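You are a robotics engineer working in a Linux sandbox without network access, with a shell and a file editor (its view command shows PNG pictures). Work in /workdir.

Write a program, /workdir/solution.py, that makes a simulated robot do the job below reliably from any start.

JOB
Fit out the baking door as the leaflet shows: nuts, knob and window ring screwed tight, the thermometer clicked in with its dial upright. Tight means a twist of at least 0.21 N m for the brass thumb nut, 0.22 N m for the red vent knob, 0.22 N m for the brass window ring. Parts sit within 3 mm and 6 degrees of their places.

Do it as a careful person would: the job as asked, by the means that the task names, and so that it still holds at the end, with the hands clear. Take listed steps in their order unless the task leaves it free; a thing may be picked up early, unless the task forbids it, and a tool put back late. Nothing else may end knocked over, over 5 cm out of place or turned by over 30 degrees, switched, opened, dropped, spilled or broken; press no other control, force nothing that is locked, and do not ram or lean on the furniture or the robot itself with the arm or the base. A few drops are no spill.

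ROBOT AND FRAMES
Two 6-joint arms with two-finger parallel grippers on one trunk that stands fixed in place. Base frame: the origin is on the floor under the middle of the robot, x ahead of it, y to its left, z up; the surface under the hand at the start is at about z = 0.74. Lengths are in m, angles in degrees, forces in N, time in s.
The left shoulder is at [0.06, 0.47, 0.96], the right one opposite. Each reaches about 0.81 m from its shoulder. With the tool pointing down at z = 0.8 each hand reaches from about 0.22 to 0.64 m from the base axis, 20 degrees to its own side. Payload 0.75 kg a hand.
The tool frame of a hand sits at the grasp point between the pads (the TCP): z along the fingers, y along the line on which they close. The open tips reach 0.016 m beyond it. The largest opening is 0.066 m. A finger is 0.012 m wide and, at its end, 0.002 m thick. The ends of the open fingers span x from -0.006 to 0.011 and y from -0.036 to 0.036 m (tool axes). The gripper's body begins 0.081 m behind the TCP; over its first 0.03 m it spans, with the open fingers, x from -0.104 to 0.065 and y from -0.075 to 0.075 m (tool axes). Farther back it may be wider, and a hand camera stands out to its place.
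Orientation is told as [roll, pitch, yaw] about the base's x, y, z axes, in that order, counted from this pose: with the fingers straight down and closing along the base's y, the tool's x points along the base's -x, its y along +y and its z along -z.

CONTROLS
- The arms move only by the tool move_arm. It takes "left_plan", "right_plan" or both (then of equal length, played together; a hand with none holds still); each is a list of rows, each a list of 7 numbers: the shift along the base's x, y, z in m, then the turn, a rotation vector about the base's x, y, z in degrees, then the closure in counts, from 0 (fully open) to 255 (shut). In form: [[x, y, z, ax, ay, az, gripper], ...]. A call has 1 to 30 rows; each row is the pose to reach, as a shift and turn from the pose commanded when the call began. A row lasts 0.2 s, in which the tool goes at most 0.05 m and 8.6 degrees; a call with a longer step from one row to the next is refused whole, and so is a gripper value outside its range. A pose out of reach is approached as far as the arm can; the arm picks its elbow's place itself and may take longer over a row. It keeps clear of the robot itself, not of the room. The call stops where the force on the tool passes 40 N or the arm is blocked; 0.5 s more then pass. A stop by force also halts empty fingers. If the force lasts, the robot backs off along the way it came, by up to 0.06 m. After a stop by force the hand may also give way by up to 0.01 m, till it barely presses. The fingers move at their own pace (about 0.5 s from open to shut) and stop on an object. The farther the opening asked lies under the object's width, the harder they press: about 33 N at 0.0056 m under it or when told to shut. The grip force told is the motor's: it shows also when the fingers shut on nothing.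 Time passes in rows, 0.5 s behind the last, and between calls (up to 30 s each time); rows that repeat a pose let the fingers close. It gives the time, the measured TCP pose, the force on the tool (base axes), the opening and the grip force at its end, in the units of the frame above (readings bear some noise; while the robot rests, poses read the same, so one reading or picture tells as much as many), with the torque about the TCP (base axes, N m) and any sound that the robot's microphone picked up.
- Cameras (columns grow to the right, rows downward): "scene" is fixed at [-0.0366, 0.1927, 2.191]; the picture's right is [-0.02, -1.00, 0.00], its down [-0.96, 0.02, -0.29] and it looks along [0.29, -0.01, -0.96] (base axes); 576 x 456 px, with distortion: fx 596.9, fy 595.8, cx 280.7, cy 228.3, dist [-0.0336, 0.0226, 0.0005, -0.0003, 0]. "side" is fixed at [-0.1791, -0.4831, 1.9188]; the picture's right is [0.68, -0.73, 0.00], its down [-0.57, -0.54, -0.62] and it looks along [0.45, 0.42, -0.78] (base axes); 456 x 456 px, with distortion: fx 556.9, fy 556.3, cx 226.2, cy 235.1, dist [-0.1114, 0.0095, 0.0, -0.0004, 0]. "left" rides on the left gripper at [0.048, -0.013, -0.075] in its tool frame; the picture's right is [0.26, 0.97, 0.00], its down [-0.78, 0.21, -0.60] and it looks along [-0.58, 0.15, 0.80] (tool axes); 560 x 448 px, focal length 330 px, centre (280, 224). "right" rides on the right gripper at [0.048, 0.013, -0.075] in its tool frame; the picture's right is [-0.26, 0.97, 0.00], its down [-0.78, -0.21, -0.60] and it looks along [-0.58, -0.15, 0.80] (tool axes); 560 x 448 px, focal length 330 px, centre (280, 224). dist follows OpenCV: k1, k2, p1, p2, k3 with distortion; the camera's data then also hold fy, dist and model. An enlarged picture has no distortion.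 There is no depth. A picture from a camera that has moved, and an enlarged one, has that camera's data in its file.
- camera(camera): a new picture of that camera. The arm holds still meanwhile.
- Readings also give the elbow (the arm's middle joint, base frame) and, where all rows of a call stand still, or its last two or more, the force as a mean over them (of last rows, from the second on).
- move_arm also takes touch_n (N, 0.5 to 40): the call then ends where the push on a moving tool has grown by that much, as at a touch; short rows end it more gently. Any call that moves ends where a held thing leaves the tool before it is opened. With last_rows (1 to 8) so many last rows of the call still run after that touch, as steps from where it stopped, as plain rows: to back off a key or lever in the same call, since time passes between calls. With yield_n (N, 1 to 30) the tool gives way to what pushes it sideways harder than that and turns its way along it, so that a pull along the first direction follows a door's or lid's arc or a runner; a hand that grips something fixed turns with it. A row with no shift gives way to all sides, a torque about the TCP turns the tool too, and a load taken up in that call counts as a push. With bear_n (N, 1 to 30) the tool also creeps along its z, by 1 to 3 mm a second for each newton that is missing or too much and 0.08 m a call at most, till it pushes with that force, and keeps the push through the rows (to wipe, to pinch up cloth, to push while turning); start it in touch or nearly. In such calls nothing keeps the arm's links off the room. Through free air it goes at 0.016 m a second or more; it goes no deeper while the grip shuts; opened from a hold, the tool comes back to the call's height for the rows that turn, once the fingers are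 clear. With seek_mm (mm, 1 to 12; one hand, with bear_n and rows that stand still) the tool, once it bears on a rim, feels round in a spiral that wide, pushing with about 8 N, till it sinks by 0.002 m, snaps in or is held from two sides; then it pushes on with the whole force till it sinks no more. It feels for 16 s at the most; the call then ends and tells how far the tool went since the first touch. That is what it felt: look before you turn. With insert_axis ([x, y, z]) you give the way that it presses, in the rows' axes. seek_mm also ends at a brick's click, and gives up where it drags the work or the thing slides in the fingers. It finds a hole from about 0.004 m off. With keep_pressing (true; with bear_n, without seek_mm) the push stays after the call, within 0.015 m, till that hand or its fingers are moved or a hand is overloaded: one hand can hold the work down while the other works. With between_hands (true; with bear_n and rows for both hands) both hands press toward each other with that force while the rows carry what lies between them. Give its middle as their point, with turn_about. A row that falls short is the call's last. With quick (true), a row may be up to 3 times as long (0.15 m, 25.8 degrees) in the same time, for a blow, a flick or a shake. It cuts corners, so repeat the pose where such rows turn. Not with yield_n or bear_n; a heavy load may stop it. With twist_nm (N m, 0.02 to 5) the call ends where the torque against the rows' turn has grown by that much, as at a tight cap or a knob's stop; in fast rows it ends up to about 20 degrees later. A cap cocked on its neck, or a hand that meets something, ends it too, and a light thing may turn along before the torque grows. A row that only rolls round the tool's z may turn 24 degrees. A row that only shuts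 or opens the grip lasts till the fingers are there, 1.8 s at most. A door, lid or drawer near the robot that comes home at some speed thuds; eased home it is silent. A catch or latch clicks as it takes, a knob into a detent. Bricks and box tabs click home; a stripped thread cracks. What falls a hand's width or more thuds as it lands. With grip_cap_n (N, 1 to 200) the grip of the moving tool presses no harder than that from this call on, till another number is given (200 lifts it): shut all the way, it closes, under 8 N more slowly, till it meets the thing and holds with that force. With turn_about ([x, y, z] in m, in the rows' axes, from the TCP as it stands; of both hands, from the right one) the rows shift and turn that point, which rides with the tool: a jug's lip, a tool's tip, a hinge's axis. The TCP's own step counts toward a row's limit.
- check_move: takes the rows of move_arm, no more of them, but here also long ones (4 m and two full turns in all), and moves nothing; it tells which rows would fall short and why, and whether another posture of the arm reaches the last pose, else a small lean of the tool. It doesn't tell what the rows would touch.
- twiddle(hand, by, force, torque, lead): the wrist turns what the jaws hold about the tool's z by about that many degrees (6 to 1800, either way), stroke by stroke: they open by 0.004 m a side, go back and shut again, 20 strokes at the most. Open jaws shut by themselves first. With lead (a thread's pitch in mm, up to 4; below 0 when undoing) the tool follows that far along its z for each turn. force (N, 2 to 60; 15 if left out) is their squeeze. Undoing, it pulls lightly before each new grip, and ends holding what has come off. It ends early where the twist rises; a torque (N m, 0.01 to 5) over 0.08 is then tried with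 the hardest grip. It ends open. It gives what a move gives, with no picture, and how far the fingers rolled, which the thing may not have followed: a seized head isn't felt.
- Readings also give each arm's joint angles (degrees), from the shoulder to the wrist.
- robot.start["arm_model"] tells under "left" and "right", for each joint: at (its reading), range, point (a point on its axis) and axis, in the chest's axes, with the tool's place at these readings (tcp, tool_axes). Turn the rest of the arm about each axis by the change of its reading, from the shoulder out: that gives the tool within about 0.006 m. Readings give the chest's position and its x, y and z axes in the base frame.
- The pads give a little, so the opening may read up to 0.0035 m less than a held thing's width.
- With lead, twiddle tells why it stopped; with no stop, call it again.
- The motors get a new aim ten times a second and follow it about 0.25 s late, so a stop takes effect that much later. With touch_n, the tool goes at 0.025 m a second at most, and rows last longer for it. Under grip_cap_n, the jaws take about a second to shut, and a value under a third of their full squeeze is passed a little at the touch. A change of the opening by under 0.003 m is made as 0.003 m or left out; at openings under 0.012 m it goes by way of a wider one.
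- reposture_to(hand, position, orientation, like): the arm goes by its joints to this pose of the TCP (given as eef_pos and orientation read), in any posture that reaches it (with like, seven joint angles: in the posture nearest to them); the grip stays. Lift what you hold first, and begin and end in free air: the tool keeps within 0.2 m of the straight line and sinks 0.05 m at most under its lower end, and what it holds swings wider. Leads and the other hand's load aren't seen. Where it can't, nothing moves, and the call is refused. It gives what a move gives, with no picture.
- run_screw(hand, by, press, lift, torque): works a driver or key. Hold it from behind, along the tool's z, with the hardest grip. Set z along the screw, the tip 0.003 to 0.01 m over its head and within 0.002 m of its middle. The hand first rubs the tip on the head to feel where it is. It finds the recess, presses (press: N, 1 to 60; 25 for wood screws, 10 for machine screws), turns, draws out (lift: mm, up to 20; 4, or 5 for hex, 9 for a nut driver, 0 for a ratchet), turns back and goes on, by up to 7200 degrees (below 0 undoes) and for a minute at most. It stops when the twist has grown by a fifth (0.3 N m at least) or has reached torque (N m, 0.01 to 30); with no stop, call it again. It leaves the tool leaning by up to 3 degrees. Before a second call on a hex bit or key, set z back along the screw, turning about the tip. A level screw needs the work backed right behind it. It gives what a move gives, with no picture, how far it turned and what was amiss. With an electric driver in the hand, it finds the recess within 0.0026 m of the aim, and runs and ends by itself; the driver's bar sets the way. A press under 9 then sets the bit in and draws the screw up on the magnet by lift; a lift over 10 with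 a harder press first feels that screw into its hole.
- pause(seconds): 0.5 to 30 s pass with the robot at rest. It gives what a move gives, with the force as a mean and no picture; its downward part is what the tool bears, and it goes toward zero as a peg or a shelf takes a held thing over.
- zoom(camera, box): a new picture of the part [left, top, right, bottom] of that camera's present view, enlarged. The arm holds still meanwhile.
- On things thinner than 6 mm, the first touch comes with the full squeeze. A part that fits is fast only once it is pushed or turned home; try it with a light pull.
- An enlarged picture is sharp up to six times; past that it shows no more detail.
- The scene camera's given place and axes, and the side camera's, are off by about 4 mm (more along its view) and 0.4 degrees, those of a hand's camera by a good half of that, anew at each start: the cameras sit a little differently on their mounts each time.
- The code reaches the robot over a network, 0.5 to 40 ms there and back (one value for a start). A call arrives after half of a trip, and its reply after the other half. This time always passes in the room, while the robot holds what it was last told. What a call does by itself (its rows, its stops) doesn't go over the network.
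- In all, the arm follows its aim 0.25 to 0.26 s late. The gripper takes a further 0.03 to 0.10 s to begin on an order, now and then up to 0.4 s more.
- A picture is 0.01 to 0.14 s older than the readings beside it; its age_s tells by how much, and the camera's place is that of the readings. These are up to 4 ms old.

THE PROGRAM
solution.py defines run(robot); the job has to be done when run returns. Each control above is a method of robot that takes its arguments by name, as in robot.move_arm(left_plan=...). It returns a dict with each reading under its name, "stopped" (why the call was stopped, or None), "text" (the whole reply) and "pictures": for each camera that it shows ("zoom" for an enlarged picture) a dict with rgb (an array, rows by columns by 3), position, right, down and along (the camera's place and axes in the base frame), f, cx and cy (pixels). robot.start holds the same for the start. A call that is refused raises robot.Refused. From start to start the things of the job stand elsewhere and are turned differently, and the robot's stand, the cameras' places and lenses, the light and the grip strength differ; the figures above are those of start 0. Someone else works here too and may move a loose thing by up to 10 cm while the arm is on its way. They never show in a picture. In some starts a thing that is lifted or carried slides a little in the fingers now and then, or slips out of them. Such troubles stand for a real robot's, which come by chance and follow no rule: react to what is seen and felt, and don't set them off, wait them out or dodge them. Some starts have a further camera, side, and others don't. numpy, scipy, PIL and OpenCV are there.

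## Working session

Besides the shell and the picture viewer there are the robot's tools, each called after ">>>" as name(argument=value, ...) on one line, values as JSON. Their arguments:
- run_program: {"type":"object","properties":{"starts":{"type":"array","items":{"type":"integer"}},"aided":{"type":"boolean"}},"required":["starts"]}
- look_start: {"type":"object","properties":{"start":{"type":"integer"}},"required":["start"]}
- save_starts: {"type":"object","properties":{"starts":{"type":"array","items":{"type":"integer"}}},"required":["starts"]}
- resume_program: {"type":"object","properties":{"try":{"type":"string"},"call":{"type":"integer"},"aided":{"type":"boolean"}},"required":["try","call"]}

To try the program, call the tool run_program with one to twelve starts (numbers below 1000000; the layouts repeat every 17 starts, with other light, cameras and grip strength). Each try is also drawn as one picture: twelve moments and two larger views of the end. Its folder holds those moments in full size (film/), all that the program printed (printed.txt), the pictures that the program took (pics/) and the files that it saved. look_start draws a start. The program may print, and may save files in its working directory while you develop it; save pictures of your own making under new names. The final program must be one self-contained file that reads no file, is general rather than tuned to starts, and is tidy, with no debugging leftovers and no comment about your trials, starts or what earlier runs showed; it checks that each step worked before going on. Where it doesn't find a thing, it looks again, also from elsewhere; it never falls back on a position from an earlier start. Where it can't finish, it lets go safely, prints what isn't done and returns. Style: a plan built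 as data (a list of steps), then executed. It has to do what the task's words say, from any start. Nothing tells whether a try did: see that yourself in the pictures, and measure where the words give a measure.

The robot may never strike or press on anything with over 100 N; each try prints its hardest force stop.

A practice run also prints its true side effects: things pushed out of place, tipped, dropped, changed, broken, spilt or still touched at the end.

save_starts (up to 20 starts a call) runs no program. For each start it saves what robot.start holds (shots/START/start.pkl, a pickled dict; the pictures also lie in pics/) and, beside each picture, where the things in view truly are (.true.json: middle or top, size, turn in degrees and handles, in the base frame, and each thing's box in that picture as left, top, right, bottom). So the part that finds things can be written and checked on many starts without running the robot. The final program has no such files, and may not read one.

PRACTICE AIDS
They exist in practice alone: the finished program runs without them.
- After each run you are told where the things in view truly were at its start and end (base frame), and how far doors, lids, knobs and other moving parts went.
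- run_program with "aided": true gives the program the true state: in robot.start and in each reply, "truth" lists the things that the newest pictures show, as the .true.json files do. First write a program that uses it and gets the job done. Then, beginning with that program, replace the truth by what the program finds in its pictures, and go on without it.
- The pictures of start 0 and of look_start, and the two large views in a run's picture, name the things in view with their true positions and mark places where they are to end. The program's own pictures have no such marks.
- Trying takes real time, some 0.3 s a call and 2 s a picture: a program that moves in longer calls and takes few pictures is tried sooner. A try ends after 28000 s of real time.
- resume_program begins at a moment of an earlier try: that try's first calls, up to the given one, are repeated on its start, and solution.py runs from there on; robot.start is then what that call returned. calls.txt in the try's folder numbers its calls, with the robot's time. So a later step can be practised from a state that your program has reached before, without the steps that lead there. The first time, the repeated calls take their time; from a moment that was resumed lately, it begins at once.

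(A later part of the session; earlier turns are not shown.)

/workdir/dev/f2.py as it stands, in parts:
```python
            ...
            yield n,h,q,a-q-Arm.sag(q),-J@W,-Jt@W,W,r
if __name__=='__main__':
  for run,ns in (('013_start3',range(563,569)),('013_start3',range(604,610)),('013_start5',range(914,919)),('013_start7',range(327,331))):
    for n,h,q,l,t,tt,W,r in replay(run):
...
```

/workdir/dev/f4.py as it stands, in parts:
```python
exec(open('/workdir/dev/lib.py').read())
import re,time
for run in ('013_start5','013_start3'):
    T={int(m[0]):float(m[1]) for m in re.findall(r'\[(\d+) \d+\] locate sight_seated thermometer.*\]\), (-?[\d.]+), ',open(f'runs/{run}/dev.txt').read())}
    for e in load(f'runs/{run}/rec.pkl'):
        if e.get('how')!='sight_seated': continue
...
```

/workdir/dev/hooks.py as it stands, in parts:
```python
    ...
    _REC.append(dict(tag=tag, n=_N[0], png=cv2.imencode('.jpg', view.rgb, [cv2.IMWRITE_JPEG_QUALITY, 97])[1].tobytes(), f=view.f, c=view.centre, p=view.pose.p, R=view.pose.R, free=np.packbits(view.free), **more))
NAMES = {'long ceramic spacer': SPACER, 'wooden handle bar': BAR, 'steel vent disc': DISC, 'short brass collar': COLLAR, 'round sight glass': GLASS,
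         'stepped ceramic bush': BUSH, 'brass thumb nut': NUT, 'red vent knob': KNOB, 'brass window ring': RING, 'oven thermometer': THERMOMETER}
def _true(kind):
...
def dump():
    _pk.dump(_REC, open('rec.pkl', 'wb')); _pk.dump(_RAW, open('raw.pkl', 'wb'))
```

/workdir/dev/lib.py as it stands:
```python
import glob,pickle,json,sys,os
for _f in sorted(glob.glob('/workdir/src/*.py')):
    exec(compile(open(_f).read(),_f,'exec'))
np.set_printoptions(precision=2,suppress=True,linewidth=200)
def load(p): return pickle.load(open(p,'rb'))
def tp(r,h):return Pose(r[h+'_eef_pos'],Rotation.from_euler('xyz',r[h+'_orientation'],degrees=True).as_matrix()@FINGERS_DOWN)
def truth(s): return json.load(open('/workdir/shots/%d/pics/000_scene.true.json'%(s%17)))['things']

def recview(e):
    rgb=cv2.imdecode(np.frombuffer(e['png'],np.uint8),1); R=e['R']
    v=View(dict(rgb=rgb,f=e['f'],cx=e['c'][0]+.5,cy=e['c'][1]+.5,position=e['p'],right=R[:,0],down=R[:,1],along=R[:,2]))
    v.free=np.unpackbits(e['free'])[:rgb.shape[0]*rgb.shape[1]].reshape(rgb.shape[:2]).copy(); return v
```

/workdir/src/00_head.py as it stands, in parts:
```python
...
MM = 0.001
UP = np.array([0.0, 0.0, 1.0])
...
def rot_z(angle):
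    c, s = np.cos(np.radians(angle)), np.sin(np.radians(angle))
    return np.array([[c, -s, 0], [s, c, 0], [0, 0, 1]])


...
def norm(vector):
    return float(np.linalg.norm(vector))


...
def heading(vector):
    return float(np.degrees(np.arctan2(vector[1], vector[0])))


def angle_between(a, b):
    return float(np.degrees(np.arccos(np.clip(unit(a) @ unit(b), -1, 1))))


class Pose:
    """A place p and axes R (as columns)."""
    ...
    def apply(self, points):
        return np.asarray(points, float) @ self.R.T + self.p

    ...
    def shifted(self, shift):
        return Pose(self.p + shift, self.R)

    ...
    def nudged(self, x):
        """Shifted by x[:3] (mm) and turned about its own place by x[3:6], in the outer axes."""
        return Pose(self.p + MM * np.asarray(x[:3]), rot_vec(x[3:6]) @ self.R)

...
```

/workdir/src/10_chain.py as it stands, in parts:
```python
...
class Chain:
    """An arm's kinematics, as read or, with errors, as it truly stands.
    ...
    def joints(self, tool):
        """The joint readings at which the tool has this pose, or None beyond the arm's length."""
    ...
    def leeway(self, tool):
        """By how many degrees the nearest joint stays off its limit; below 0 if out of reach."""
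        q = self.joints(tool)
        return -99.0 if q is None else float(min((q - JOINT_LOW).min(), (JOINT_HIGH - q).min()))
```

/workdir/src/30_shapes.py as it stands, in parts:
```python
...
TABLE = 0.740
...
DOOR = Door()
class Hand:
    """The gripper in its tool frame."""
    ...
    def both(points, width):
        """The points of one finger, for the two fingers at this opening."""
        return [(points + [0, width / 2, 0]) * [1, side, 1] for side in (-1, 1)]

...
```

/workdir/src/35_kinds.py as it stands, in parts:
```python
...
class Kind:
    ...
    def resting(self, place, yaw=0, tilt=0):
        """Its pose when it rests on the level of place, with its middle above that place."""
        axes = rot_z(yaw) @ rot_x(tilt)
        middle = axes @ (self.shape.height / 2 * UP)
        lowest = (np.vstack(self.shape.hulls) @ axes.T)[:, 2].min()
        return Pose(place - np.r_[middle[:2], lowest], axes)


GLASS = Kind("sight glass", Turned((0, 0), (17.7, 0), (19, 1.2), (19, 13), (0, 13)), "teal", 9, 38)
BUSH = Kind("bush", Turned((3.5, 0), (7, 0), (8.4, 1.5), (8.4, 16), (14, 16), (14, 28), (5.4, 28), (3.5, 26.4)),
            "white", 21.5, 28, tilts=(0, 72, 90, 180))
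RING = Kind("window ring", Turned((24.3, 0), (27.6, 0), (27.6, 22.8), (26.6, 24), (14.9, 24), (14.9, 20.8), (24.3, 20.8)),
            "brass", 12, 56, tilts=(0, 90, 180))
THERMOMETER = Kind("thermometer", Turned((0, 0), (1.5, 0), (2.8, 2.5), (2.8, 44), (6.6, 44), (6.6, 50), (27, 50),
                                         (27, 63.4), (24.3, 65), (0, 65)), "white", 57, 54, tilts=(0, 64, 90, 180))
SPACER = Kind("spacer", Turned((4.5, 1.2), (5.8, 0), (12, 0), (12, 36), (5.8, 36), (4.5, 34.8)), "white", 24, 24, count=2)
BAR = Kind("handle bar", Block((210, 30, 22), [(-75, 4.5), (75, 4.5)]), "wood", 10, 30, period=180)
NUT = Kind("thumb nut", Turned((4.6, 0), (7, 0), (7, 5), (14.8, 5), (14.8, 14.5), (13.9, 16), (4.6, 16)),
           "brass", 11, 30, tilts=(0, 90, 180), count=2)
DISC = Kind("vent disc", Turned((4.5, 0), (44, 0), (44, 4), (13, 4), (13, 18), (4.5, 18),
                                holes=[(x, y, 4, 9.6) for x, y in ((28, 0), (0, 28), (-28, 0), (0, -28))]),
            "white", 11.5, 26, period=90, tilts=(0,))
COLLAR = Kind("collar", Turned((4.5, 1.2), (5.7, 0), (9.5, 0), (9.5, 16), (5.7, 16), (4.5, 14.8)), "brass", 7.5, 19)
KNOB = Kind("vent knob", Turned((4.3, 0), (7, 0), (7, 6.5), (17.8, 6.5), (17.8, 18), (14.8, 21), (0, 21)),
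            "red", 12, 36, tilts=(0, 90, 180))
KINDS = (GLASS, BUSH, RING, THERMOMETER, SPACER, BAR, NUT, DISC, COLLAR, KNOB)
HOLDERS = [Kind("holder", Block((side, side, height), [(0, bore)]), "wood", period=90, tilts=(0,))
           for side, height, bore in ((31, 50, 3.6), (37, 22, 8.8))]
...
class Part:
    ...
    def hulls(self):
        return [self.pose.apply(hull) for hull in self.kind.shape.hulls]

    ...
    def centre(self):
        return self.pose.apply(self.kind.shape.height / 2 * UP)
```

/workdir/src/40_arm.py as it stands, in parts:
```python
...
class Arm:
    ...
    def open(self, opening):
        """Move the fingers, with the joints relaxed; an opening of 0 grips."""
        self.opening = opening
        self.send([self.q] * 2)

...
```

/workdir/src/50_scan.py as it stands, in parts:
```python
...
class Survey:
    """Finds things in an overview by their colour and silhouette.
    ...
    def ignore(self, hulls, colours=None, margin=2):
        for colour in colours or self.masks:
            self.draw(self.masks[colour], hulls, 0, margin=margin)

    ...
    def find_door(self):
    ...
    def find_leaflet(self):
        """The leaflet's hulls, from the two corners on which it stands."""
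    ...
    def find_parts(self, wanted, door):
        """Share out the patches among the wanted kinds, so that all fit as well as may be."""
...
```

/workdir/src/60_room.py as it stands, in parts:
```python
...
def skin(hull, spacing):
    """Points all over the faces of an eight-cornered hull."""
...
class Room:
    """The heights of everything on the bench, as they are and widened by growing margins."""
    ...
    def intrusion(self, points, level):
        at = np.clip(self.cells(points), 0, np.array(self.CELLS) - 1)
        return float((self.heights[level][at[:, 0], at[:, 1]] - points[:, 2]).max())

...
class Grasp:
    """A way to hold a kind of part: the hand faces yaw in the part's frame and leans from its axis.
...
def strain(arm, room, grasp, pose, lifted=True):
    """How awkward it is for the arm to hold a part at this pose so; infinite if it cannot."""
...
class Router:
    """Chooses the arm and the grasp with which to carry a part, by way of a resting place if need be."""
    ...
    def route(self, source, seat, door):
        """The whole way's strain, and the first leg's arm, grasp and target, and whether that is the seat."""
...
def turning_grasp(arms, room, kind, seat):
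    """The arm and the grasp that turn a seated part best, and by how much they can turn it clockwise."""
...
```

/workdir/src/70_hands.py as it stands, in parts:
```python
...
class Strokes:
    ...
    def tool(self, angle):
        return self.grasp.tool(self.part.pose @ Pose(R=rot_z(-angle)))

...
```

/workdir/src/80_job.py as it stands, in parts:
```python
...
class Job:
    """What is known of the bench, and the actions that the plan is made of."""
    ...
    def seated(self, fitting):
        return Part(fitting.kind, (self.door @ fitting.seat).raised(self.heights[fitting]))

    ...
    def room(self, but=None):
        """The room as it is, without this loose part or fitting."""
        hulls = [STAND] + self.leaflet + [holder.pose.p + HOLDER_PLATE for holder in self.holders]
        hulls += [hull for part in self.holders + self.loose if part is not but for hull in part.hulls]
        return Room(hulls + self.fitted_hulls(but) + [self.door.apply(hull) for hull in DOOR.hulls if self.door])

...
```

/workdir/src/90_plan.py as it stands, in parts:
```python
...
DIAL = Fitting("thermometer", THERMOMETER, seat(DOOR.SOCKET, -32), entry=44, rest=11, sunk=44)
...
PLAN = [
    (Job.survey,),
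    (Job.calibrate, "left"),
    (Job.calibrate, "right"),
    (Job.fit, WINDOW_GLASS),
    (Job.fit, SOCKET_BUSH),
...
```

```bash
cd /workdir && cat > dev/ov.py <<'E'
"""python3 dev/ov.py run tag idx,.. scale cols"""
import sys,pickle,cv2,numpy as np
ims=[]
for run in sys.argv[1].split('+'):
    R=[e for e in pickle.load(open('runs/%s/rec.pkl'%run,'rb')) if e['tag']==sys.argv[2]];print([e['n'] for e in R])
    ims+=[cv2.imdecode(np.frombuffer(R[int(i)]['png'],np.uint8),1) for i in sys.argv[3].split(',')]
s=float(sys.argv[4]);c=int(sys.argv[5]);ims=[cv2.resize(i,None,fx=s,fy=s,interpolation=cv2.INTER_AREA) for i in ims];ims+=[ims[0]*0]*(-len(ims)%c)
cv2.imwrite('/tmp/m1.png',np.vstack([np.hstack(ims[i:i+c]) for i in range(0,len(ims),c)])[...,::-1])
E
python3 dev/ov.py 015_start54 overview 0 0.7 1; cp /tmp/m1.png /tmp/m2.png; python3 dev/ov.py 015_start54 close_up 0,1,2 0.7 3; grep -m2 "] door \[" runs/015_start54/dev.txt | cut -c1-900
```

```text
[13, 153, 305, 392, 528, 556, 578, 606, 628, 654, 676, 690, 712, 740, 762, 788, 810, 838, 860, 874, 896, 924, 946, 973, 995, 1023, 1045, 1059, 1081, 1109, 1131, 1159, 1181, 1209, 1231]
[531, 533, 535, 581, 583, 585, 631, 633, 715, 717, 719, 765, 767, 813, 815, 817, 899, 901, 903, 949, 951, 998, 1000, 1002, 1084, 1086, 1088, 1134, 1136, 1138, 1184, 1186, 1188]
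[13 15] door [0.39 0.08 0.74] 0.3195402160102808 [('sight glass', array([ 415., -263.,  740.]), 0), ('bush', array([ 685., -182.,  740.]), 0), ('window ring', array([ 408., -186.,  740.]), 0), ('thermometer', array([379., 438., 767.]), 90), ('spacer', array([233., 443., 740.]), 0), ('spacer', array([ 524., -254.,  740.]), 0), ('handle bar', array([485., 527., 740.]), 0), ('thumb nut', array([238., 350., 740.]), 0), ('thumb nut', array([398., 572., 740.]), 0), ('vent disc', array([ 298., -224.,  740.]), 0), ('collar', array([ 503., -362.,  740.]), 0), ('vent knob', array([ 420., -356.,  740.]), 0), ('holder', array([355., 474., 740.]), 0), ('holder', array([ 525., -288.,  740.]), 0)]
[305 624] door [0.39 0.08 0.74] 0.3195402160102808 [('thermometer', array([379., 438., 767.]), 90), ('spacer', array([233., 443., 740.]), 0), ('spacer', array([ 524., -254.,  740.]), 0), ('handle bar', array([485., 527., 740.]), 0), ('thumb nut', array([238., 350., 740.]), 0), ('thumb nut', array([398., 572., 740.]), 0), ('vent disc', array([ 298., -224.,  740.]), 0), ('collar', array([ 503., -362.,  740.]), 0), ('vent knob', array([ 420., -356.,  740.]), 0), ('holder', array([355., 474., 740.]), 0), ('holder', array([ 525., -288.,  740.]), 0)]
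```

View /tmp/m2.png

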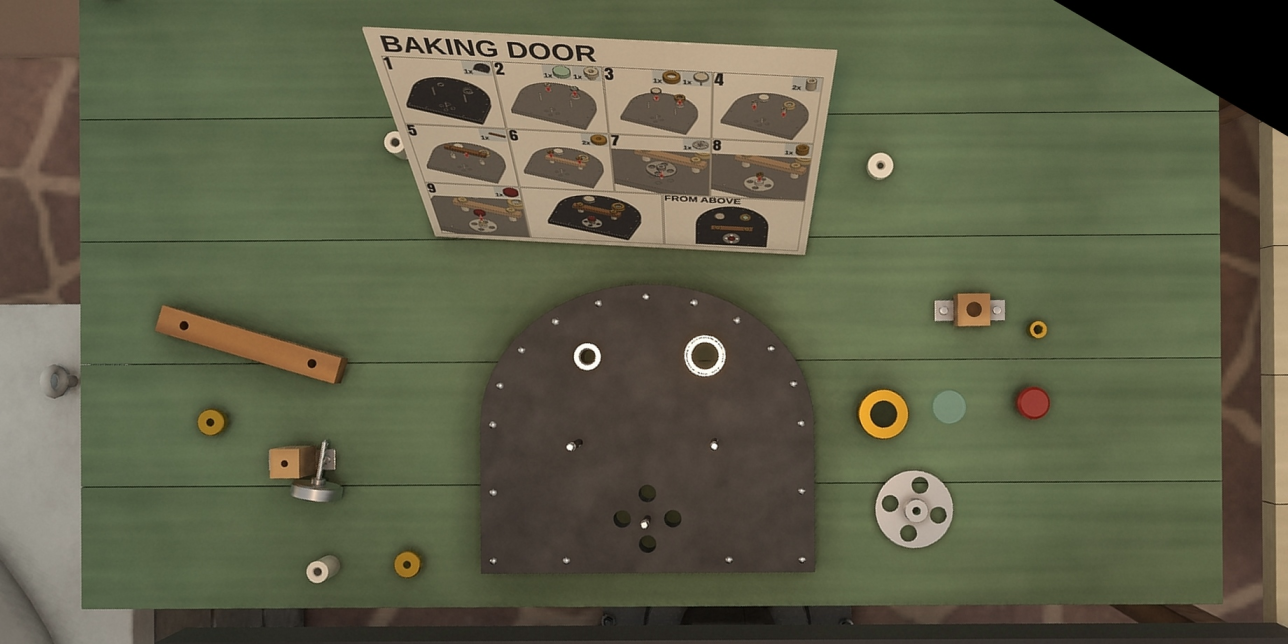

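View /tmp/m1.png

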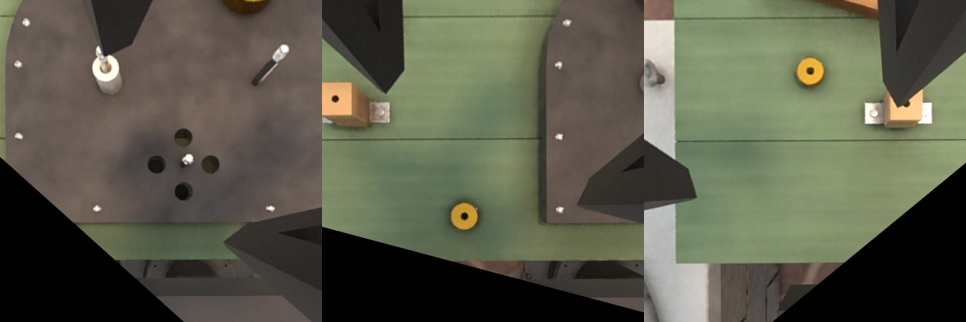

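```bash
cd /workdir && export OMP_NUM_THREADS=1 && python3 - <<'E'
import json,glob
for s in (3,20,37,0,17,12,29,11,28,14,31,16,33):
    T=json.load(open(f'shots/{s}/pics/000_scene.true.json'))['things']
    print(s,[(t['name'][-7:],t['centre'][:2],t['yaw']) for t in T if t['name'] in('leaflet','long ceramic spacer','brass window ring')])
E
grep -m1 "] door \[" runs/015_start46/dev.txt | cut -c1-800; sed -n '/===== fit sight glass 0/,/===== fit bush/p' runs/015_start50/dev.txt | grep -vE "glide|swing" | cut -c1-170 | sed -E 's/ +/ /g' | head -32
```

```text
3 [(' spacer', [0.239, 0.455], -114.0), (' spacer', [0.714, 0.367], -126.0), ('ow ring', [0.409, -0.173], 164.0), ('leaflet', [0.697, 0.116], -93.0)]
20 [(' spacer', [0.239, 0.455], -114.0), (' spacer', [0.714, 0.367], -126.0), ('ow ring', [0.409, -0.173], 164.0), ('leaflet', [0.697, 0.116], -93.0)]
37 [(' spacer', [0.239, 0.455], -114.0), (' spacer', [0.714, 0.367], -126.0), ('ow ring', [0.409, -0.173], 164.0)]
0 [(' spacer', [0.608, 0.334], 108.0), (' spacer', [0.339, 0.422], -89.0), ('ow ring', [0.438, -0.053], 103.0)]
17 [(' spacer', [0.608, 0.334], 108.0), (' spacer', [0.339, 0.422], -89.0), ('ow ring', [0.438, -0.053], 103.0)]
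12 [(' spacer', [0.524, 0.333], 46.0), (' spacer', [0.287, 0.603], 157.0), ('ow ring', [0.657, -0.092], -59.0)]
29 [(' spacer', [0.524, 0.333], 46.0), (' spacer', [0.287, 0.603], 157.0), ('ow ring', [0.657, -0.092], -59.0)]
11 [(' spacer', [0.59, 0.315], 167.0), (' spacer', [0.39, 0.555], -75.0), ('ow ring', [0.615, -0.405], -112.0)]
28 [(' spacer', [0.59, 0.315], 167.0), (' spacer', [0.39, 0.555], -75.0), ('ow ring', [0.615, -0.405], -112.0)]
14 [(' spacer', [0.278, 0.382], 81.0), (' spacer', [0.423, 0.642], -66.0), ('ow ring', [0.588, -0.105], -79.0)]
31 [(' spacer', [0.278, 0.382], 81.0), (' spacer', [0.423, 0.642], -66.0), ('ow ring', [0.588, -0.105], -79.0)]
16 [(' spacer', [0.37, 0.57], -92.0), (' spacer', [0.468, 0.443], 4.0), ('ow ring', [0.415, -0.356], -125.0)]
33 [(' spacer', [0.37, 0.57], -92.0), (' spacer', [0.468, 0.443], 4.0), ('ow ring', [0.415, -0.356], -125.0)]
[13 13] door [0.39 0.09 0.74] -0.09737479178290151 [('sight glass', array([ 251., -353.,  759.]), 90), ('bush', array([ 407., -364.,  740.]), 0), ('window ring', array([652., -90., 740.]), 0), ('thermometer', array([377., 485., 742.]), 64), ('spacer', array([522., 331., 740.]), 0), ('spacer', array([288., 600., 740.]), 0), ('handle bar', array([465., 416., 740.]), 0), ('thumb nut', array([351., 321., 740.]), 0), ('vent disc', array([ 295., -221.,  740.]), 0), ('collar', array([ 569., -156.,  740.]), 0), ('vent knob', array([ 464., -264.,  740.]), 0), ('holder', array([360., 482., 740.]), 0), ('holder', array([ 521., -271.,  740.]), 0)]
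[47 126] ===== fit sight glass 0 real 490
[47 126] take sight glass right 0 24 0 [ 415.53 -168.21 740. ] tilt 0
[50 132] locate sight_loose sight glass share 0.93 n 71 sc 0.47 d [ 0.41 -0.47 -0.53 0.01 0.01 0. ] tilt 0.0 T [(array([ 29., -259., 6.]), -158.0, 0)]
[54 140] settle [-0.64 0.47 1.08] [-0.22 -0.04 0.44] q [ 44. 32. 106. -30. 30. 76.]
[55 141] slide [ -0.32 0.23 -11.42] went [ -1.51 1.38 -11.31 0.1 0.13 0.21] F [-5.1 -5. 3.9]
[56 142] slide [ 0.44 -0.46 -1.61] went [-0.02 0.33 -2.87 0.01 0.13 0.22] F [-5.7 -6. 3.3]
[57 143] open 0 w 36.4 32.7 went [ 0.41 0.62 -0.09 0.2 -0.2 -0.2 ]
[57 143] put [ 80. -65. 44.] yaw 45 tilt 0
[61 150] refine sight_held sight glass share 0.84 n 43 sc 0.50 d [-0.21 -0.41 0.68 0.59 -0.27 -0.17] tilt 0.7 T [(array([ 80., -66., 75.]), -113.0, 1)]
[62 150] door right True [ 0.29 0.35 0.27 0.02 -0.02 0. ]
[69 164] settle [-0.66 1.81 -1.28] [-1.07 0.67 -0.09] q [48. 52. 57. 5. 47. 5.]
[70 165] slide [-0.33 0.91 -4. ] went [-0.85 -0.38 -5.79 -0.25 0.17 -0.01] F [-5.6 -7.3 4.7]
[71 166] slide [ 0.12 1.14 -4. ] went [ 0.34 0.75 0.12 0.14 -0.15 0.02] F [-10.7 -11.5 6.8]
[72 166] slide [-0.07 0.74 -4. ] went [ 1.25 1.63 0.14 0.34 -0.36 0.05] F [-11. -13.9 10.4]
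[73 168] press 3 went [-0. 0.09 -0.22 -0.28 -0.27 0.93] F [ 8.4 10.4 10.3]
[75 170] slide [-0.75 -0.14 -4. ] went [-0.1 0.1 0. 0. -0. 0. ] F [-5.5 -5.3 6.6]
[75 170] lowered 3.6 miss [-1.4 -0.39 -3.57] [-0.96 1.33 -1.16]
[78 172] refine sight_held sight glass share 0.87 n 45 sc 0.48 d [-0.04 -0.02 0.05 0.07 0.01 -0.04] tilt 0.4 T [(array([ 80., -66., 71.]), -112.0, 0)]
[79 172] door right True [-0.13 -0.22 -0.16 -0.01 0.03 -0. ]
[84 182] settle [-0.29 -0.1 -1.2 ] [-0.87 0.63 0.01] q [48. 53. 56. 4. 48. 5.]
[85 182] slide [-0.15 -0.05 -4. ] went [-0.83 -0.21 -4.46 -0.04 -0.05 0.03] F [3.1 2.7 3.1]
[86 183] slide [ 0.26 0.06 -4. ] went [ 0.18 0.65 -1.63 0.2 -0.07 0.08] F [2.9 1.1 6.6]
[87 184] slide [ 0.16 -0.3 -4. ] went [ 0.72 1.23 -0.08 0.42 -0.3 0.01] F [ 4.6 5.8 10.2]
[88 186] press 3 went [-0.1 -0.33 0.01 0.22 -0.08 -0.11] F [3.5 2.7 9.2]
[90 188] slide [-0.21 -0.84 -4. ] went [-0.04 0.03 0.01 0.07 -0.07 0.02] F [5.3 5.5 9.7]
[90 188] lowered 3.1 miss [-0.4 -1.75 -3.08] [-1.74 1.08 0.15]
[93 190] refine sight_held sight glass share 0.83 n 43 sc 0.51 d [-0.02 -0.03 0.04 0.04 -0.02 -0.01] tilt 0.3 T [(array([ 80., -65., 71.]), -113.0, 0)]
[94 190] door right True [0.23 0.08 0.09 0.03 0.02 0.02]
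[101 203] settle [2.09 0.98 0.47] [-0.2 0.06 -0.21] q [48. 53. 56. 4. 49. 5.]
[102 204] slide [ 1.05 0.49 -4. ] went [ 0.19 0.6 -4.29 -0.19 0.08 -0.04] F [-13.2 -14.7 4.2]
[103 205] slide [ 0.96 0.22 -4. ] went [ 0.53 0.63 0.07 0.2 -0.08 0.06] F [-10.9 -12.9 7.9]
[104 206] slide [ 0.69 -0.13 -4. ] went [ 0.81 1.18 -0.16 0.22 -0.22 -0.07] F [-10.1 -11.5 10.1]
```

```bash
cd /workdir && grep -B14 -m1 "TROUBLE" runs/015_start48/dev.txt | cut -c1-170 | sed -E 's/ +/ /g'; echo; grep -B7 -A22 -m1 "TROUBLE" runs/015_start54/dev.txt | grep -vE "glide" | cut -c1-190 | sed -E 's/ +/ /g'
```

```text
[302 585] twist_by 4 0 at 15.1 twist -0.031 raw -0.03 lead 0.93 off [-0.1 0. 0.01] F [ 16.2 -16.3 0.2] w 55.2 z 779.9
[303 586] twist_by 4 0 at 18.1 twist 0.077 raw 0.07 lead 1.27 off [-0.18 0. -0.25] F [-14.7 12.3 3.6] w 55.2 z 779.9
[304 587] twist_by 4 0 at 21.5 twist 0.036 raw 0.03 lead 0.93 off [-0.04 -0. -0.08] F [ 12.3 -13.6 -2.2] w 55.2 z 779.9
[305 588] twist_by 4 0 at 25.2 twist -0.025 raw -0.02 lead 0.90 off [-0.06 -0. -0.04] F [ 14.7 -14.2 -1.8] w 55.2 z 779.8
[306 592] twist_by 70 0 at 93.8 twist 0.127 raw 0.12 lead 1.23 off [ 0.1 0. -0.8] F [-13.8 10. 4.2] w 54.9 z 779.8
[307 593] open 66 w 66.1 0.0 went [-0.79 1.9 -8.6 0.2 -0.19 0.05]
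[309 600] glide l z 800.9 miss [ 1.25 -2.08 5.15 -0.73 -0.41 -0.32] w 66.1
[310 600] glide l z 800.9 miss [ 1.36 -1.86 4.95 -0.52 -0.6 -0.37] w 66.1
[311 601] open 66 w 66.1 0.0 went [ 0.4 -0.7 0.28 -0.27 -0.13 0.44]
[312 603] glide l z 846.2 miss [ 0.44 -0.13 3.18 -0.07 -0.13 -0.39] w 66.1
[314 605] glide l z 822.9 miss [-0.07 -0.28 0.52 -0.14 -0.1 0.23] w 66.1
[317 610] settle [-0.38 -0.88 0.33] [-0.04 -0. 0.55] q [-44. 56. 45. 10. 69. -49.]
[318 612] slide [ -0.19 -0.44 -20.17] went [ -0.05 0.86 -18.9 -0.09 0.08 0.09] F [ 2.1 -2.3 3.1]
[319 613] slide [-0.17 -0.87 -2.77] went [-1.09 1.22 -8.44 0.56 0.43 0.04] F [-12.8 11.4 0.8]
[319 613] TROUBLE the fingers did not get round the window ring ['screw', 'tighten', 'grip_at', 'straddle']

[134 277] settle [0.1 0.63 1.19] [-0.48 -0.01 -0.07] q [ 53. 39. 93. -34. 59. 121.]
[135 278] slide [ 0.05 0.32 -19.32] went [ -0.21 0.85 -18.7 0.16 -0.06 0.18] F [-3.3 -4.7 3.6]
[136 279] slide [ 0.16 -0.11 -2.12] went [ 0.09 0.21 -1.91 0.07 -0.06 -0.04] F [-3.1 -4.1 3.8]
[137 281] open 0 w 55.2 23.1 went [-0.11 0.09 -0.41 0. 0.14 0.25]
[137 281] put [ 80. -65. 36.] yaw 135 tilt 0
[138 283] TEXT move_arm stopped in row 6 (right hand): the held thing left the tool; the commanded pose is now the measured one | | ['stopped in row 6 (right hand): the held thing left th
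[138 283] ===== fit window ring 1 real 1036
[139 284] open 14 w 13.9 0.0 went [ 0.01 -0.11 0. -0.06 0.06 -0.05]
[142 287] open 66 w 66.0 0.2 went [-1.38 1.98 -0.94 0.41 0.02 0.09]
[145 295] swing r 1 q [-79. -2. 98. 2. 83. 0.] miss [ 1.53 -0.43 5.77 -0.36 -0.33 -0.02]
[153 295] take window ring right 315 32 0 [ 408.08 -186.2 740. ] tilt 0
[154 308] swing r 1 q [ 53. 29. 89. -30. 70. 113.] miss [-0.53 -4.21 -0.87 -0.57 0.06 -0.1 ]
[156 310] locate sight_loose window ring share 0.86 n 154 sc 0.48 d [-1.13 2.04 1.55 -0.06 -0.02 -0. ] tilt 0.1 T [(array([ 15., -263., 12.]), 167.0, 0)]
[159 315] settle [-0.85 -0.29 -0.68] [ 0.45 -0.5 0.38] q [ 53. 39. 91. -33. 61. 120.]
[160 316] slide [ -0.43 -0.14 -21.21] went [ -0.68 0.51 -20.5 0.04 0.06 0.09] F [-4.6 -7. 3.4]
[161 317] slide [-0.09 -0.4 -2.21] went [-0.31 0.41 -2.42 0.07 -0.05 0.06] F [-4.5 -5.3 3.4]
[162 319] open 0 w 54.6 22.8 went [ 0.19 0.29 -0.21 0.07 0.08 0.1 ]
[162 319] put [ 80. -65. 36.] yaw 135 tilt 0
[165 330] swing r 1 q [ 42. 49. 51. 29. 59. -57.] miss [-2.05 1.46 2.67 0.31 0.45 -0.09]
[167 332] refine sight_held window ring share 0.74 n 110 sc 0.50 d [-0.1 0.03 -0.79 -0.09 -0.1 0.07] tilt 0.9 T [(array([ 81., -68., 76.]), -57.0, 1)]
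[167 332] locate sight_held window ring share 0.74 n 109 sc 0.49 d [-0.1 0.04 -0.8 -0.09 -0.1 0.08] tilt 0.9 T [(array([ 81., -68., 76.]), -57.0, 1)]
[168 332] door right True [ 0.23 -0.3 -0.65 -0.05 0.01 -0.04]
```

```bash
cd /workdir && export OMP_NUM_THREADS=1 && cat > dev/h0.py <<'E'
"""scenes of all layouts from recorded overviews -> /tmp/scenes.pkl (door, leaflet, holders, true loose parts)"""
exec(open('/workdir/dev/lib.py').read())
RUN={0:'015_start34',4:'015_start38',6:'015_start40',8:'015_start42',9:'015_start43',10:'015_start44',11:'015_start45',12:'015_start46',13:'015_start47',14:'015_start48',16:'015_start50',3:'015_start54',1:'013_start1',2:'013_start2',5:'013_start5',7:'013_start7',15:'013_start15'}
NAMES = {'long ceramic spacer': SPACER, 'wooden handle bar': BAR, 'steel vent disc': DISC, 'short brass collar': COLLAR, 'round sight glass': GLASS,
         'stepped ceramic bush': BUSH, 'brass thumb nut': NUT, 'red vent knob': KNOB, 'brass window ring': RING, 'oven thermometer': THERMOMETER}
out={}
for L,run in sorted(RUN.items()):
    e=[e for e in load(f'runs/{run}/rec.pkl') if e['tag']=='overview'][0]; S=Survey(recview(e)); door=S.find_door()
    S.ignore([door.apply(DOOR.rim)], ["any", "iron"]); S.ignore([door.apply(h) for h in DOOR.hulls[1:]]); leaf=S.find_leaflet(); S.ignore(leaf)
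    hold=S.find_parts(HOLDERS,door); found=S.find_parts([k for k in KINDS for _ in range(k.count)],door)
    T=truth(L); td=[t for t in T if 'door' in t['name']][0]['centre']; off=door.p-[td[0],td[1],TABLE]
    parts=[]
    for t in T:
        k=NAMES.get(t['name'])
        if k is None: continue
        c=np.array([*t['centre'][:2],TABLE])+off
        if k is THERMOMETER:
            f=[p for p in found if p.kind is k][0]; tilt=t['tilt']
            if tilt<10: pose=Pose(c+6*MM*UP); hold=[h for h in hold if h.kind is not HOLDERS[0]]+[Part(HOLDERS[0],Pose(c))]
            else: pose=k.resting(c,heading(f.pose.R[:,2])+90,64 if tilt<80 else 90)
            print(L,'thermo',tilt,round(f.pose.tilt),((pose.apply(.0325*UP)-f.centre)*1e3).round(),end=' ')
        else: pose=k.resting(c,t['yaw'])
        parts.append((KINDS.index(k),pose.p,pose.R))
    print(len(parts),'found',len(found),'holders',len(hold),'leaf',np.vstack(leaf)[:,:2].min(0),np.vstack(leaf)[:,:2].max(0))
    out[L]=dict(door=(door.p,door.R),leaflet=leaf,holders=[(HOLDERS.index(h.kind),h.pose.p,h.pose.R) for h in hold],parts=parts)
pickle.dump(out,open('/workdir/dev/scenes.pkl','wb'))
E
time python3 dev/h0.py
```

```text
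0 thermo 64 64 [2. 0. 0.] 12 found 12 holders 2 leaf [0.66 0.07] [0.83 0.5 ]
1 thermo 90 90 [ 1.  0. -0.] 12 found 12 holders 2 leaf [ 0.67 -0.01] [0.83 0.42]
2 thermo 90 90 [-3. -0.  0.] 12 found 12 holders 2 leaf [ 0.67 -0.23] [0.84 0.2 ]
3 thermo 90 90 [2. 1. 0.] 12 found 12 holders 2 leaf [ 0.59 -0.11] [0.76 0.32]
4 thermo 90 90 [-2. -0. -0.] 12 found 12 holders 2 leaf [ 0.66 -0.07] [0.82 0.36]
5 thermo 90 90 [-4. -2.  0.] 12 found 12 holders 2 leaf [ 0.68 -0.17] [0.84 0.25]
6 thermo 90 64 [-0. -9. 10.] 12 found 12 holders 2 leaf [ 0.67 -0.16] [0.83 0.27]
7 thermo 90 90 [ 0. -1.  0.] 12 found 12 holders 2 leaf [ 0.66 -0.24] [0.81 0.18]
8 thermo 90 90 [-1. -1.  0.] 12 found 12 holders 2 leaf [ 0.66 -0.07] [0.82 0.36]
9 thermo 90 90 [-1.  4. -0.] 12 found 12 holders 2 leaf [ 0.68 -0.2 ] [0.83 0.23]
10 thermo 90 64 [-7. -4. 10.] 12 found 12 holders 2 leaf [ 0.66 -0.13] [0.83 0.31]
11 thermo 0 0 [-3. -0.  6.] 12 found 12 holders 2 leaf [ 0.75 -0.16] [0.91 0.27]
12 thermo 64 64 [-1.  4. -0.] 12 found 11 holders 2 leaf [ 0.67 -0.04] [0.83 0.39]
13 thermo 90 90 [-2. -0. -0.] 12 found 12 holders 2 leaf [ 0.65 -0.22] [0.81 0.2 ]
14 thermo 90 90 [-1.  1. -0.] 12 found 12 holders 2 leaf [ 0.7  -0.13] [0.88 0.3 ]
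15 thermo 90 90 [1. 1. 0.] 12 found 12 holders 2 leaf [ 0.68 -0.09] [0.85 0.35]
16 thermo 90 90 [ 0. -0.  0.] 12 found 12 holders 2 leaf [ 0.64 -0.03] [0.81 0.4 ]
real	2m19.391s
user	2m18.070s
sys	0m1.052s
```

```bash
cd /workdir && export OMP_NUM_THREADS=1 && cat > dev/h1.py <<'E'
"""python3 dev/h1.py layouts seeds [move]: plans the whole job with random arm errors"""
exec(open('/workdir/dev/lib.py').read())
import time
SC=load('/workdir/dev/scenes.pkl')
class A:
    def __init__(s,side,rng):
        s.side=side;s.outward=1 if side=='left' else -1;s.shoulder=np.array([.06,.47*s.outward,.96])
        s.nominal=Chain(s.shoulder);s.chain=Chain(s.shoulder,np.clip(rng.normal(size=16),-1.8,1.8)*np.array([1.2,1.2,1.2,3.5,3.5,3.5,6,6,6,.4,.4,1,1,.3,.3,.3]))
def make(L,seed,move=False):
    rng=np.random.default_rng(seed*100+L);sc=SC[L];j=Job.__new__(Job);j.arms=[A(s,rng) for s in('left','right')]
    j.door=Pose(*sc['door']).nudged([*rng.normal(size=2)*2,0,0,0,rng.normal()*.5]);j.leaflet=sc['leaflet'];j.holders=[Part(HOLDERS[k],Pose(p,R)) for k,p,R in sc['holders']]
    j.loose=[Part(KINDS[k],Pose(p,R).nudged([*rng.normal(size=2)*1.5,0,0,0,0])) for k,p,R in sc['parts']];j.heights={};j.shunned=[];j.load=None
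    if move:
        for p in j.loose:
            for _ in range(30):
                d=rot_z(rng.uniform(0,360))[:,0]*rng.uniform(.04,.1);q=Part(p.kind,p.pose.shifted(d));pts=np.vstack([skin(h,.006) if len(h)==8 else h for h in q.hulls]);pts[:,2]=TABLE+.001
                if (p.pose.tilt>20 or p.kind is not THERMOMETER) and j.room(p).intrusion(pts,2)<0 and .22<q.centre[0]<.72 and abs(q.centre[1])<.66: p.pose=q.pose;break
    return j
def plan(j,verbose=False):
    out=[]
    for step in PLAN:
        if len(step)<2 or not isinstance(step[1],Fitting): continue
        f=step[1]
        if step[0] is Job.fit:
            part=None
            for leg in range(4):
                routes=[(Router(j.arms,j.room(p),f.kind).route(p.pose,j.door@f.seat,j.door),p) for p in ([part] if part else j.parts(f.kind))]
                (cost,*l),part=min(routes,key=lambda r:r[0][0])
                if cost==np.inf: out.append('%s:INF%s'%(f.name,(part.centre[:2]*1e3).round()));break
                arm,g,t,last=l
                if verbose or cost>70 and leg==0: out.append('%s:%.0f%s %d/%d%s'%(f.name,cost,arm.side[0],g.yaw,g.lean,'' if last else '>'))
                if last:break
                part.pose=t
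            else: out.append(f.name+':LOOP')
            j.loose.remove(part);j.heights[f]=0.006 if f.twist else .02 if f is DIAL else 0
        elif step[0] is not Job.turn_upright:
            try:
                arm,g,span=turning_grasp(j.arms,j.room(f),f.kind,j.seated(f).pose)
                if verbose or span<70: out.append('turn %s:%s lean %d span %d q3 %.0f'%(f.name,arm.side[0],g.lean,span,min(arm.chain.joints(replace(g,yaw=g.yaw-a).tool(j.seated(f).pose))[2] for a in (0,span/2,span))))
            except Trouble: out.append('turn %s:INF'%f.name)
            j.heights[f]=0
    return out
if __name__=='__main__':
    for L in eval(sys.argv[1]):
        for seed in eval(sys.argv[2]):
            t=time.time();r=plan(make(L,seed,len(sys.argv)>3 and sys.argv[3]=='m'),len(sys.argv)>3 and sys.argv[3]=='v');print(L,seed,'%.0fs'%(time.time()-t),'; '.join(r),flush=True)
E
(timeout 560 python3 dev/h1.py "range(0,9)" "[1,2]" > /tmp/a.txt &  timeout 560 python3 dev/h1.py "range(9,17)" "[1,2]" > /tmp/b.txt; wait); cat /tmp/a.txt /tmp/b.txt
```

```text
0 1 24s thermometer:INF[331. 567.]
0 2 24s thermometer:INF[331. 566.]
1 1 47s 
1 2 46s sight glass:INF[606. -40.]
2 1 28s 
2 2 23s 
3 1 30s turn window ring:l lean 28 span 50 q3 49; thermometer:96l 270/90>
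3 2 32s bush:74r 285/40>; turn window ring:l lean 28 span 55 q3 48; thermometer:96l 270/90>
4 1 23s thermometer:70l 270/90>; collar:INF[616. -15.]
4 2 26s turn window ring:l lean 28 span 50 q3 48; thermometer:70l 270/90>; collar:INF[616. -15.]
5 1 20s turn window ring:l lean 12 span 60 q3 45; thermometer:72l 270/88>
5 2 25s thermometer:71l 270/88>
6 1 18s turn window ring:l lean 28 span 55 q3 44; handle bar:INF[361. 307.]
6 2 17s handle bar:INF[360. 308.]
7 1 18s 
7 2 19s 
8 1 23s 
8 2 22s 
9 1 31s 
9 2 31s 
10 1 44s right thumb nut:INF[612.  56.]
10 2 41s turn window ring:r lean 44 span 40 q3 44; right thumb nut:INF[611.  56.]
11 1 39s sight glass:84r 165/0>; window ring:75r 120/0>; turn window ring:l lean 44 span 25 q3 46
11 2 24s sight glass:76r 225/48; window ring:73r 120/0>; turn window ring:l lean 44 span 25 q3 47
12 1 17s 
12 2 22s window ring:INF[658. -91.]
13 1 14s thermometer:72l 270/90>
13 2 15s thermometer:72l 270/90>
14 1 25s 
14 2 25s 
15 1 21s turn window ring:r lean 44 span 25 q3 49; thermometer:73l 270/90>
15 2 22s turn window ring:l lean 44 span 30 q3 47; thermometer:73l 270/90>
16 1 25s thermometer:71l 270/90>
16 2 26s thermometer:71l 270/90>
```

```bash
cd /workdir && export OMP_NUM_THREADS=1 && cat > /tmp/d.py <<'E'
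import sys;sys.argv=['x'];src=open('/workdir/dev/h1.py').read().split("if __name__")[0];exec(src)
j=make(0,1);p=j.parts(THERMOMETER)[0];room=j.room(p);print(p.pose.p,p.pose.R[:,2],[(h.pose.p,h.pose.yaw) for h in j.holders],[(q.kind.name,q.centre) for q in j.loose if norm(q.centre-p.centre)<.2])
arm=j.arms[0]
for yaw in (90,270):
  for lean,roll in [(l,0) for l in range(-128,129,8)]+[(90,90),(90,-90)]:
    g=Grasp(THERMOMETER,yaw,lean,roll);t=g.tool(p.pose)
    if t.R[2,2]>-.48:continue
    q=arm.chain.joints(t);f=t.apply(np.vstack(Hand.both(Room.FINGER,g.opening)));b=t.apply(np.vstack(Hand.both(Room.CARRIAGE,g.opening)+[Room.BODY]))
    print(yaw,lean,roll,'tilt %.0f'%angle_between(t.R[:,2],-UP),q.round(),'lee %.0f'%arm.chain.leeway(t),'fing %.0f body %.0f'%(room.intrusion(f,0)*1e3,room.intrusion(b,1)*1e3),strain(arm,room,g,p.pose))
E
python3 /tmp/d.py; python3 dev/ov.py 015_start34 overview 0 0.6 1
```

```text
[0.31 0.59 0.74] [ 0.52 -0.73  0.44] [(array([0.36, 0.59, 0.74]), 89.97496140054973), (array([ 0.53, -0.17,  0.74]), 89.76694824239244)] [('spacer', array([0.34, 0.43, 0.76])), ('handle bar', array([0.47, 0.57, 0.75])), ('thumb nut', array([0.27, 0.45, 0.75])), ('thermometer', array([0.33, 0.57, 0.76]))]
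90 -120 0 tilt 56 [ 52.  35. 132. -70.  64. -16.] lee 30 fing 28 body 11 inf
90 -112 0 tilt 48 [ 48.  29. 134. -69.  57. -22.] lee 28 fing 27 body -8 inf
90 -104 0 tilt 40 [ 44.  25. 136. -66.  50. -29.] lee 26 fing 26 body -14 inf
90 -96 0 tilt 32 [ 39.  21. 137. -61.  43. -39.] lee 25 fing 25 body -15 inf
90 -88 0 tilt 24 [ 34.  17. 137. -52.  37. -52.] lee 21 fing 23 body -22 inf
90 -80 0 tilt 16 [ 28.  15. 136. -38.  32. -70.] lee 16 fing 27 body -25 inf
90 -72 0 tilt 8 [ 22.  15. 135. -20.  31. -92.] lee 15 fing 26 body -31 inf
90 -64 0 tilt 0 [  17.   15.  133.   -3.   33. -112.] lee 17 fing 25 body -36 inf
90 -56 0 tilt 8 [  12.   17.  131.   10.   38. -129.] lee 22 fing 24 body -38 inf
90 -48 0 tilt 16 [   7.   19.  128.   19.   44. -140.] lee 28 fing 24 body -40 inf
90 -40 0 tilt 24 [   3.   22.  125.   24.   51. -148.] lee 20 fing 28 body -45 inf
90 -32 0 tilt 32 [  -1.   26.  121.   28.   59. -154.] lee 14 fing 27 body -49 inf
90 -24 0 tilt 40 [  -4.   30.  118.   31.   66. -158.] lee 10 fing 27 body -37 inf
90 -16 0 tilt 48 [  -7.   35.  114.   33.   74. -161.] lee 7 fing 26 body -23 inf
90 -8 0 tilt 56 [  -9.   40.  110.   35.   81. -164.] lee 4 fing 26 body -11 inf
270 8 0 tilt 56 [ -9.  41. 109.  35.  81.  16.] lee 25 fing 26 body 11 inf
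270 16 0 tilt 48 [ -7.  36. 113.  33.  74.  18.] lee 30 fing 27 body -8 inf
270 24 0 tilt 40 [ -4.  31. 117.  31.  66.  21.] lee 35 fing 27 body -28 inf
270 32 0 tilt 32 [ -2.  27. 121.  28.  59.  26.] lee 39 fing 27 body -46 inf
270 40 0 tilt 24 [  2.  23. 124.  24.  52.  31.] lee 36 fing 28 body -43 inf
270 48 0 tilt 16 [  6.  20. 128.  18.  44.  39.] lee 28 fing 28 body -39 inf
270 56 0 tilt 8 [ 11.  17. 131.  10.  38.  51.] lee 22 fing 29 body -37 inf
270 64 0 tilt 0 [ 16.  15. 133.  -3.  33.  67.] lee 17 fing 25 body -36 inf
270 72 0 tilt 8 [ 21.  15. 135. -20.  31.  87.] lee 15 fing 26 body -32 inf
270 80 0 tilt 16 [ 27.  15. 136. -38.  32. 109.] lee 16 fing 27 body -26 inf
270 88 0 tilt 24 [ 33.  17. 137. -52.  37. 127.] lee 21 fing 28 body -19 inf
270 96 0 tilt 32 [ 38.  20. 137. -61.  43. 140.] lee 25 fing 24 body -17 inf
270 104 0 tilt 40 [ 43.  24. 136. -66.  50. 150.] lee 18 fing 26 body -17 inf
270 112 0 tilt 48 [ 48.  28. 135. -69.  57. 157.] lee 11 fing 27 body -10 inf
270 120 0 tilt 56 [ 51.  34. 133. -70.  64. 163.] lee 5 fing 28 body -12 inf
270 90 90 tilt 26 [  37.   14.  138.  -50.   41. -143.] lee 24 fing -32 body -59 inf
270 90 -90 tilt 26 [ 37.  14. 136. -49.  41.  37.] lee 25 fing -32 body -59 inf
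[12, 3133, 3177, 3192, 3207, 3222]
```

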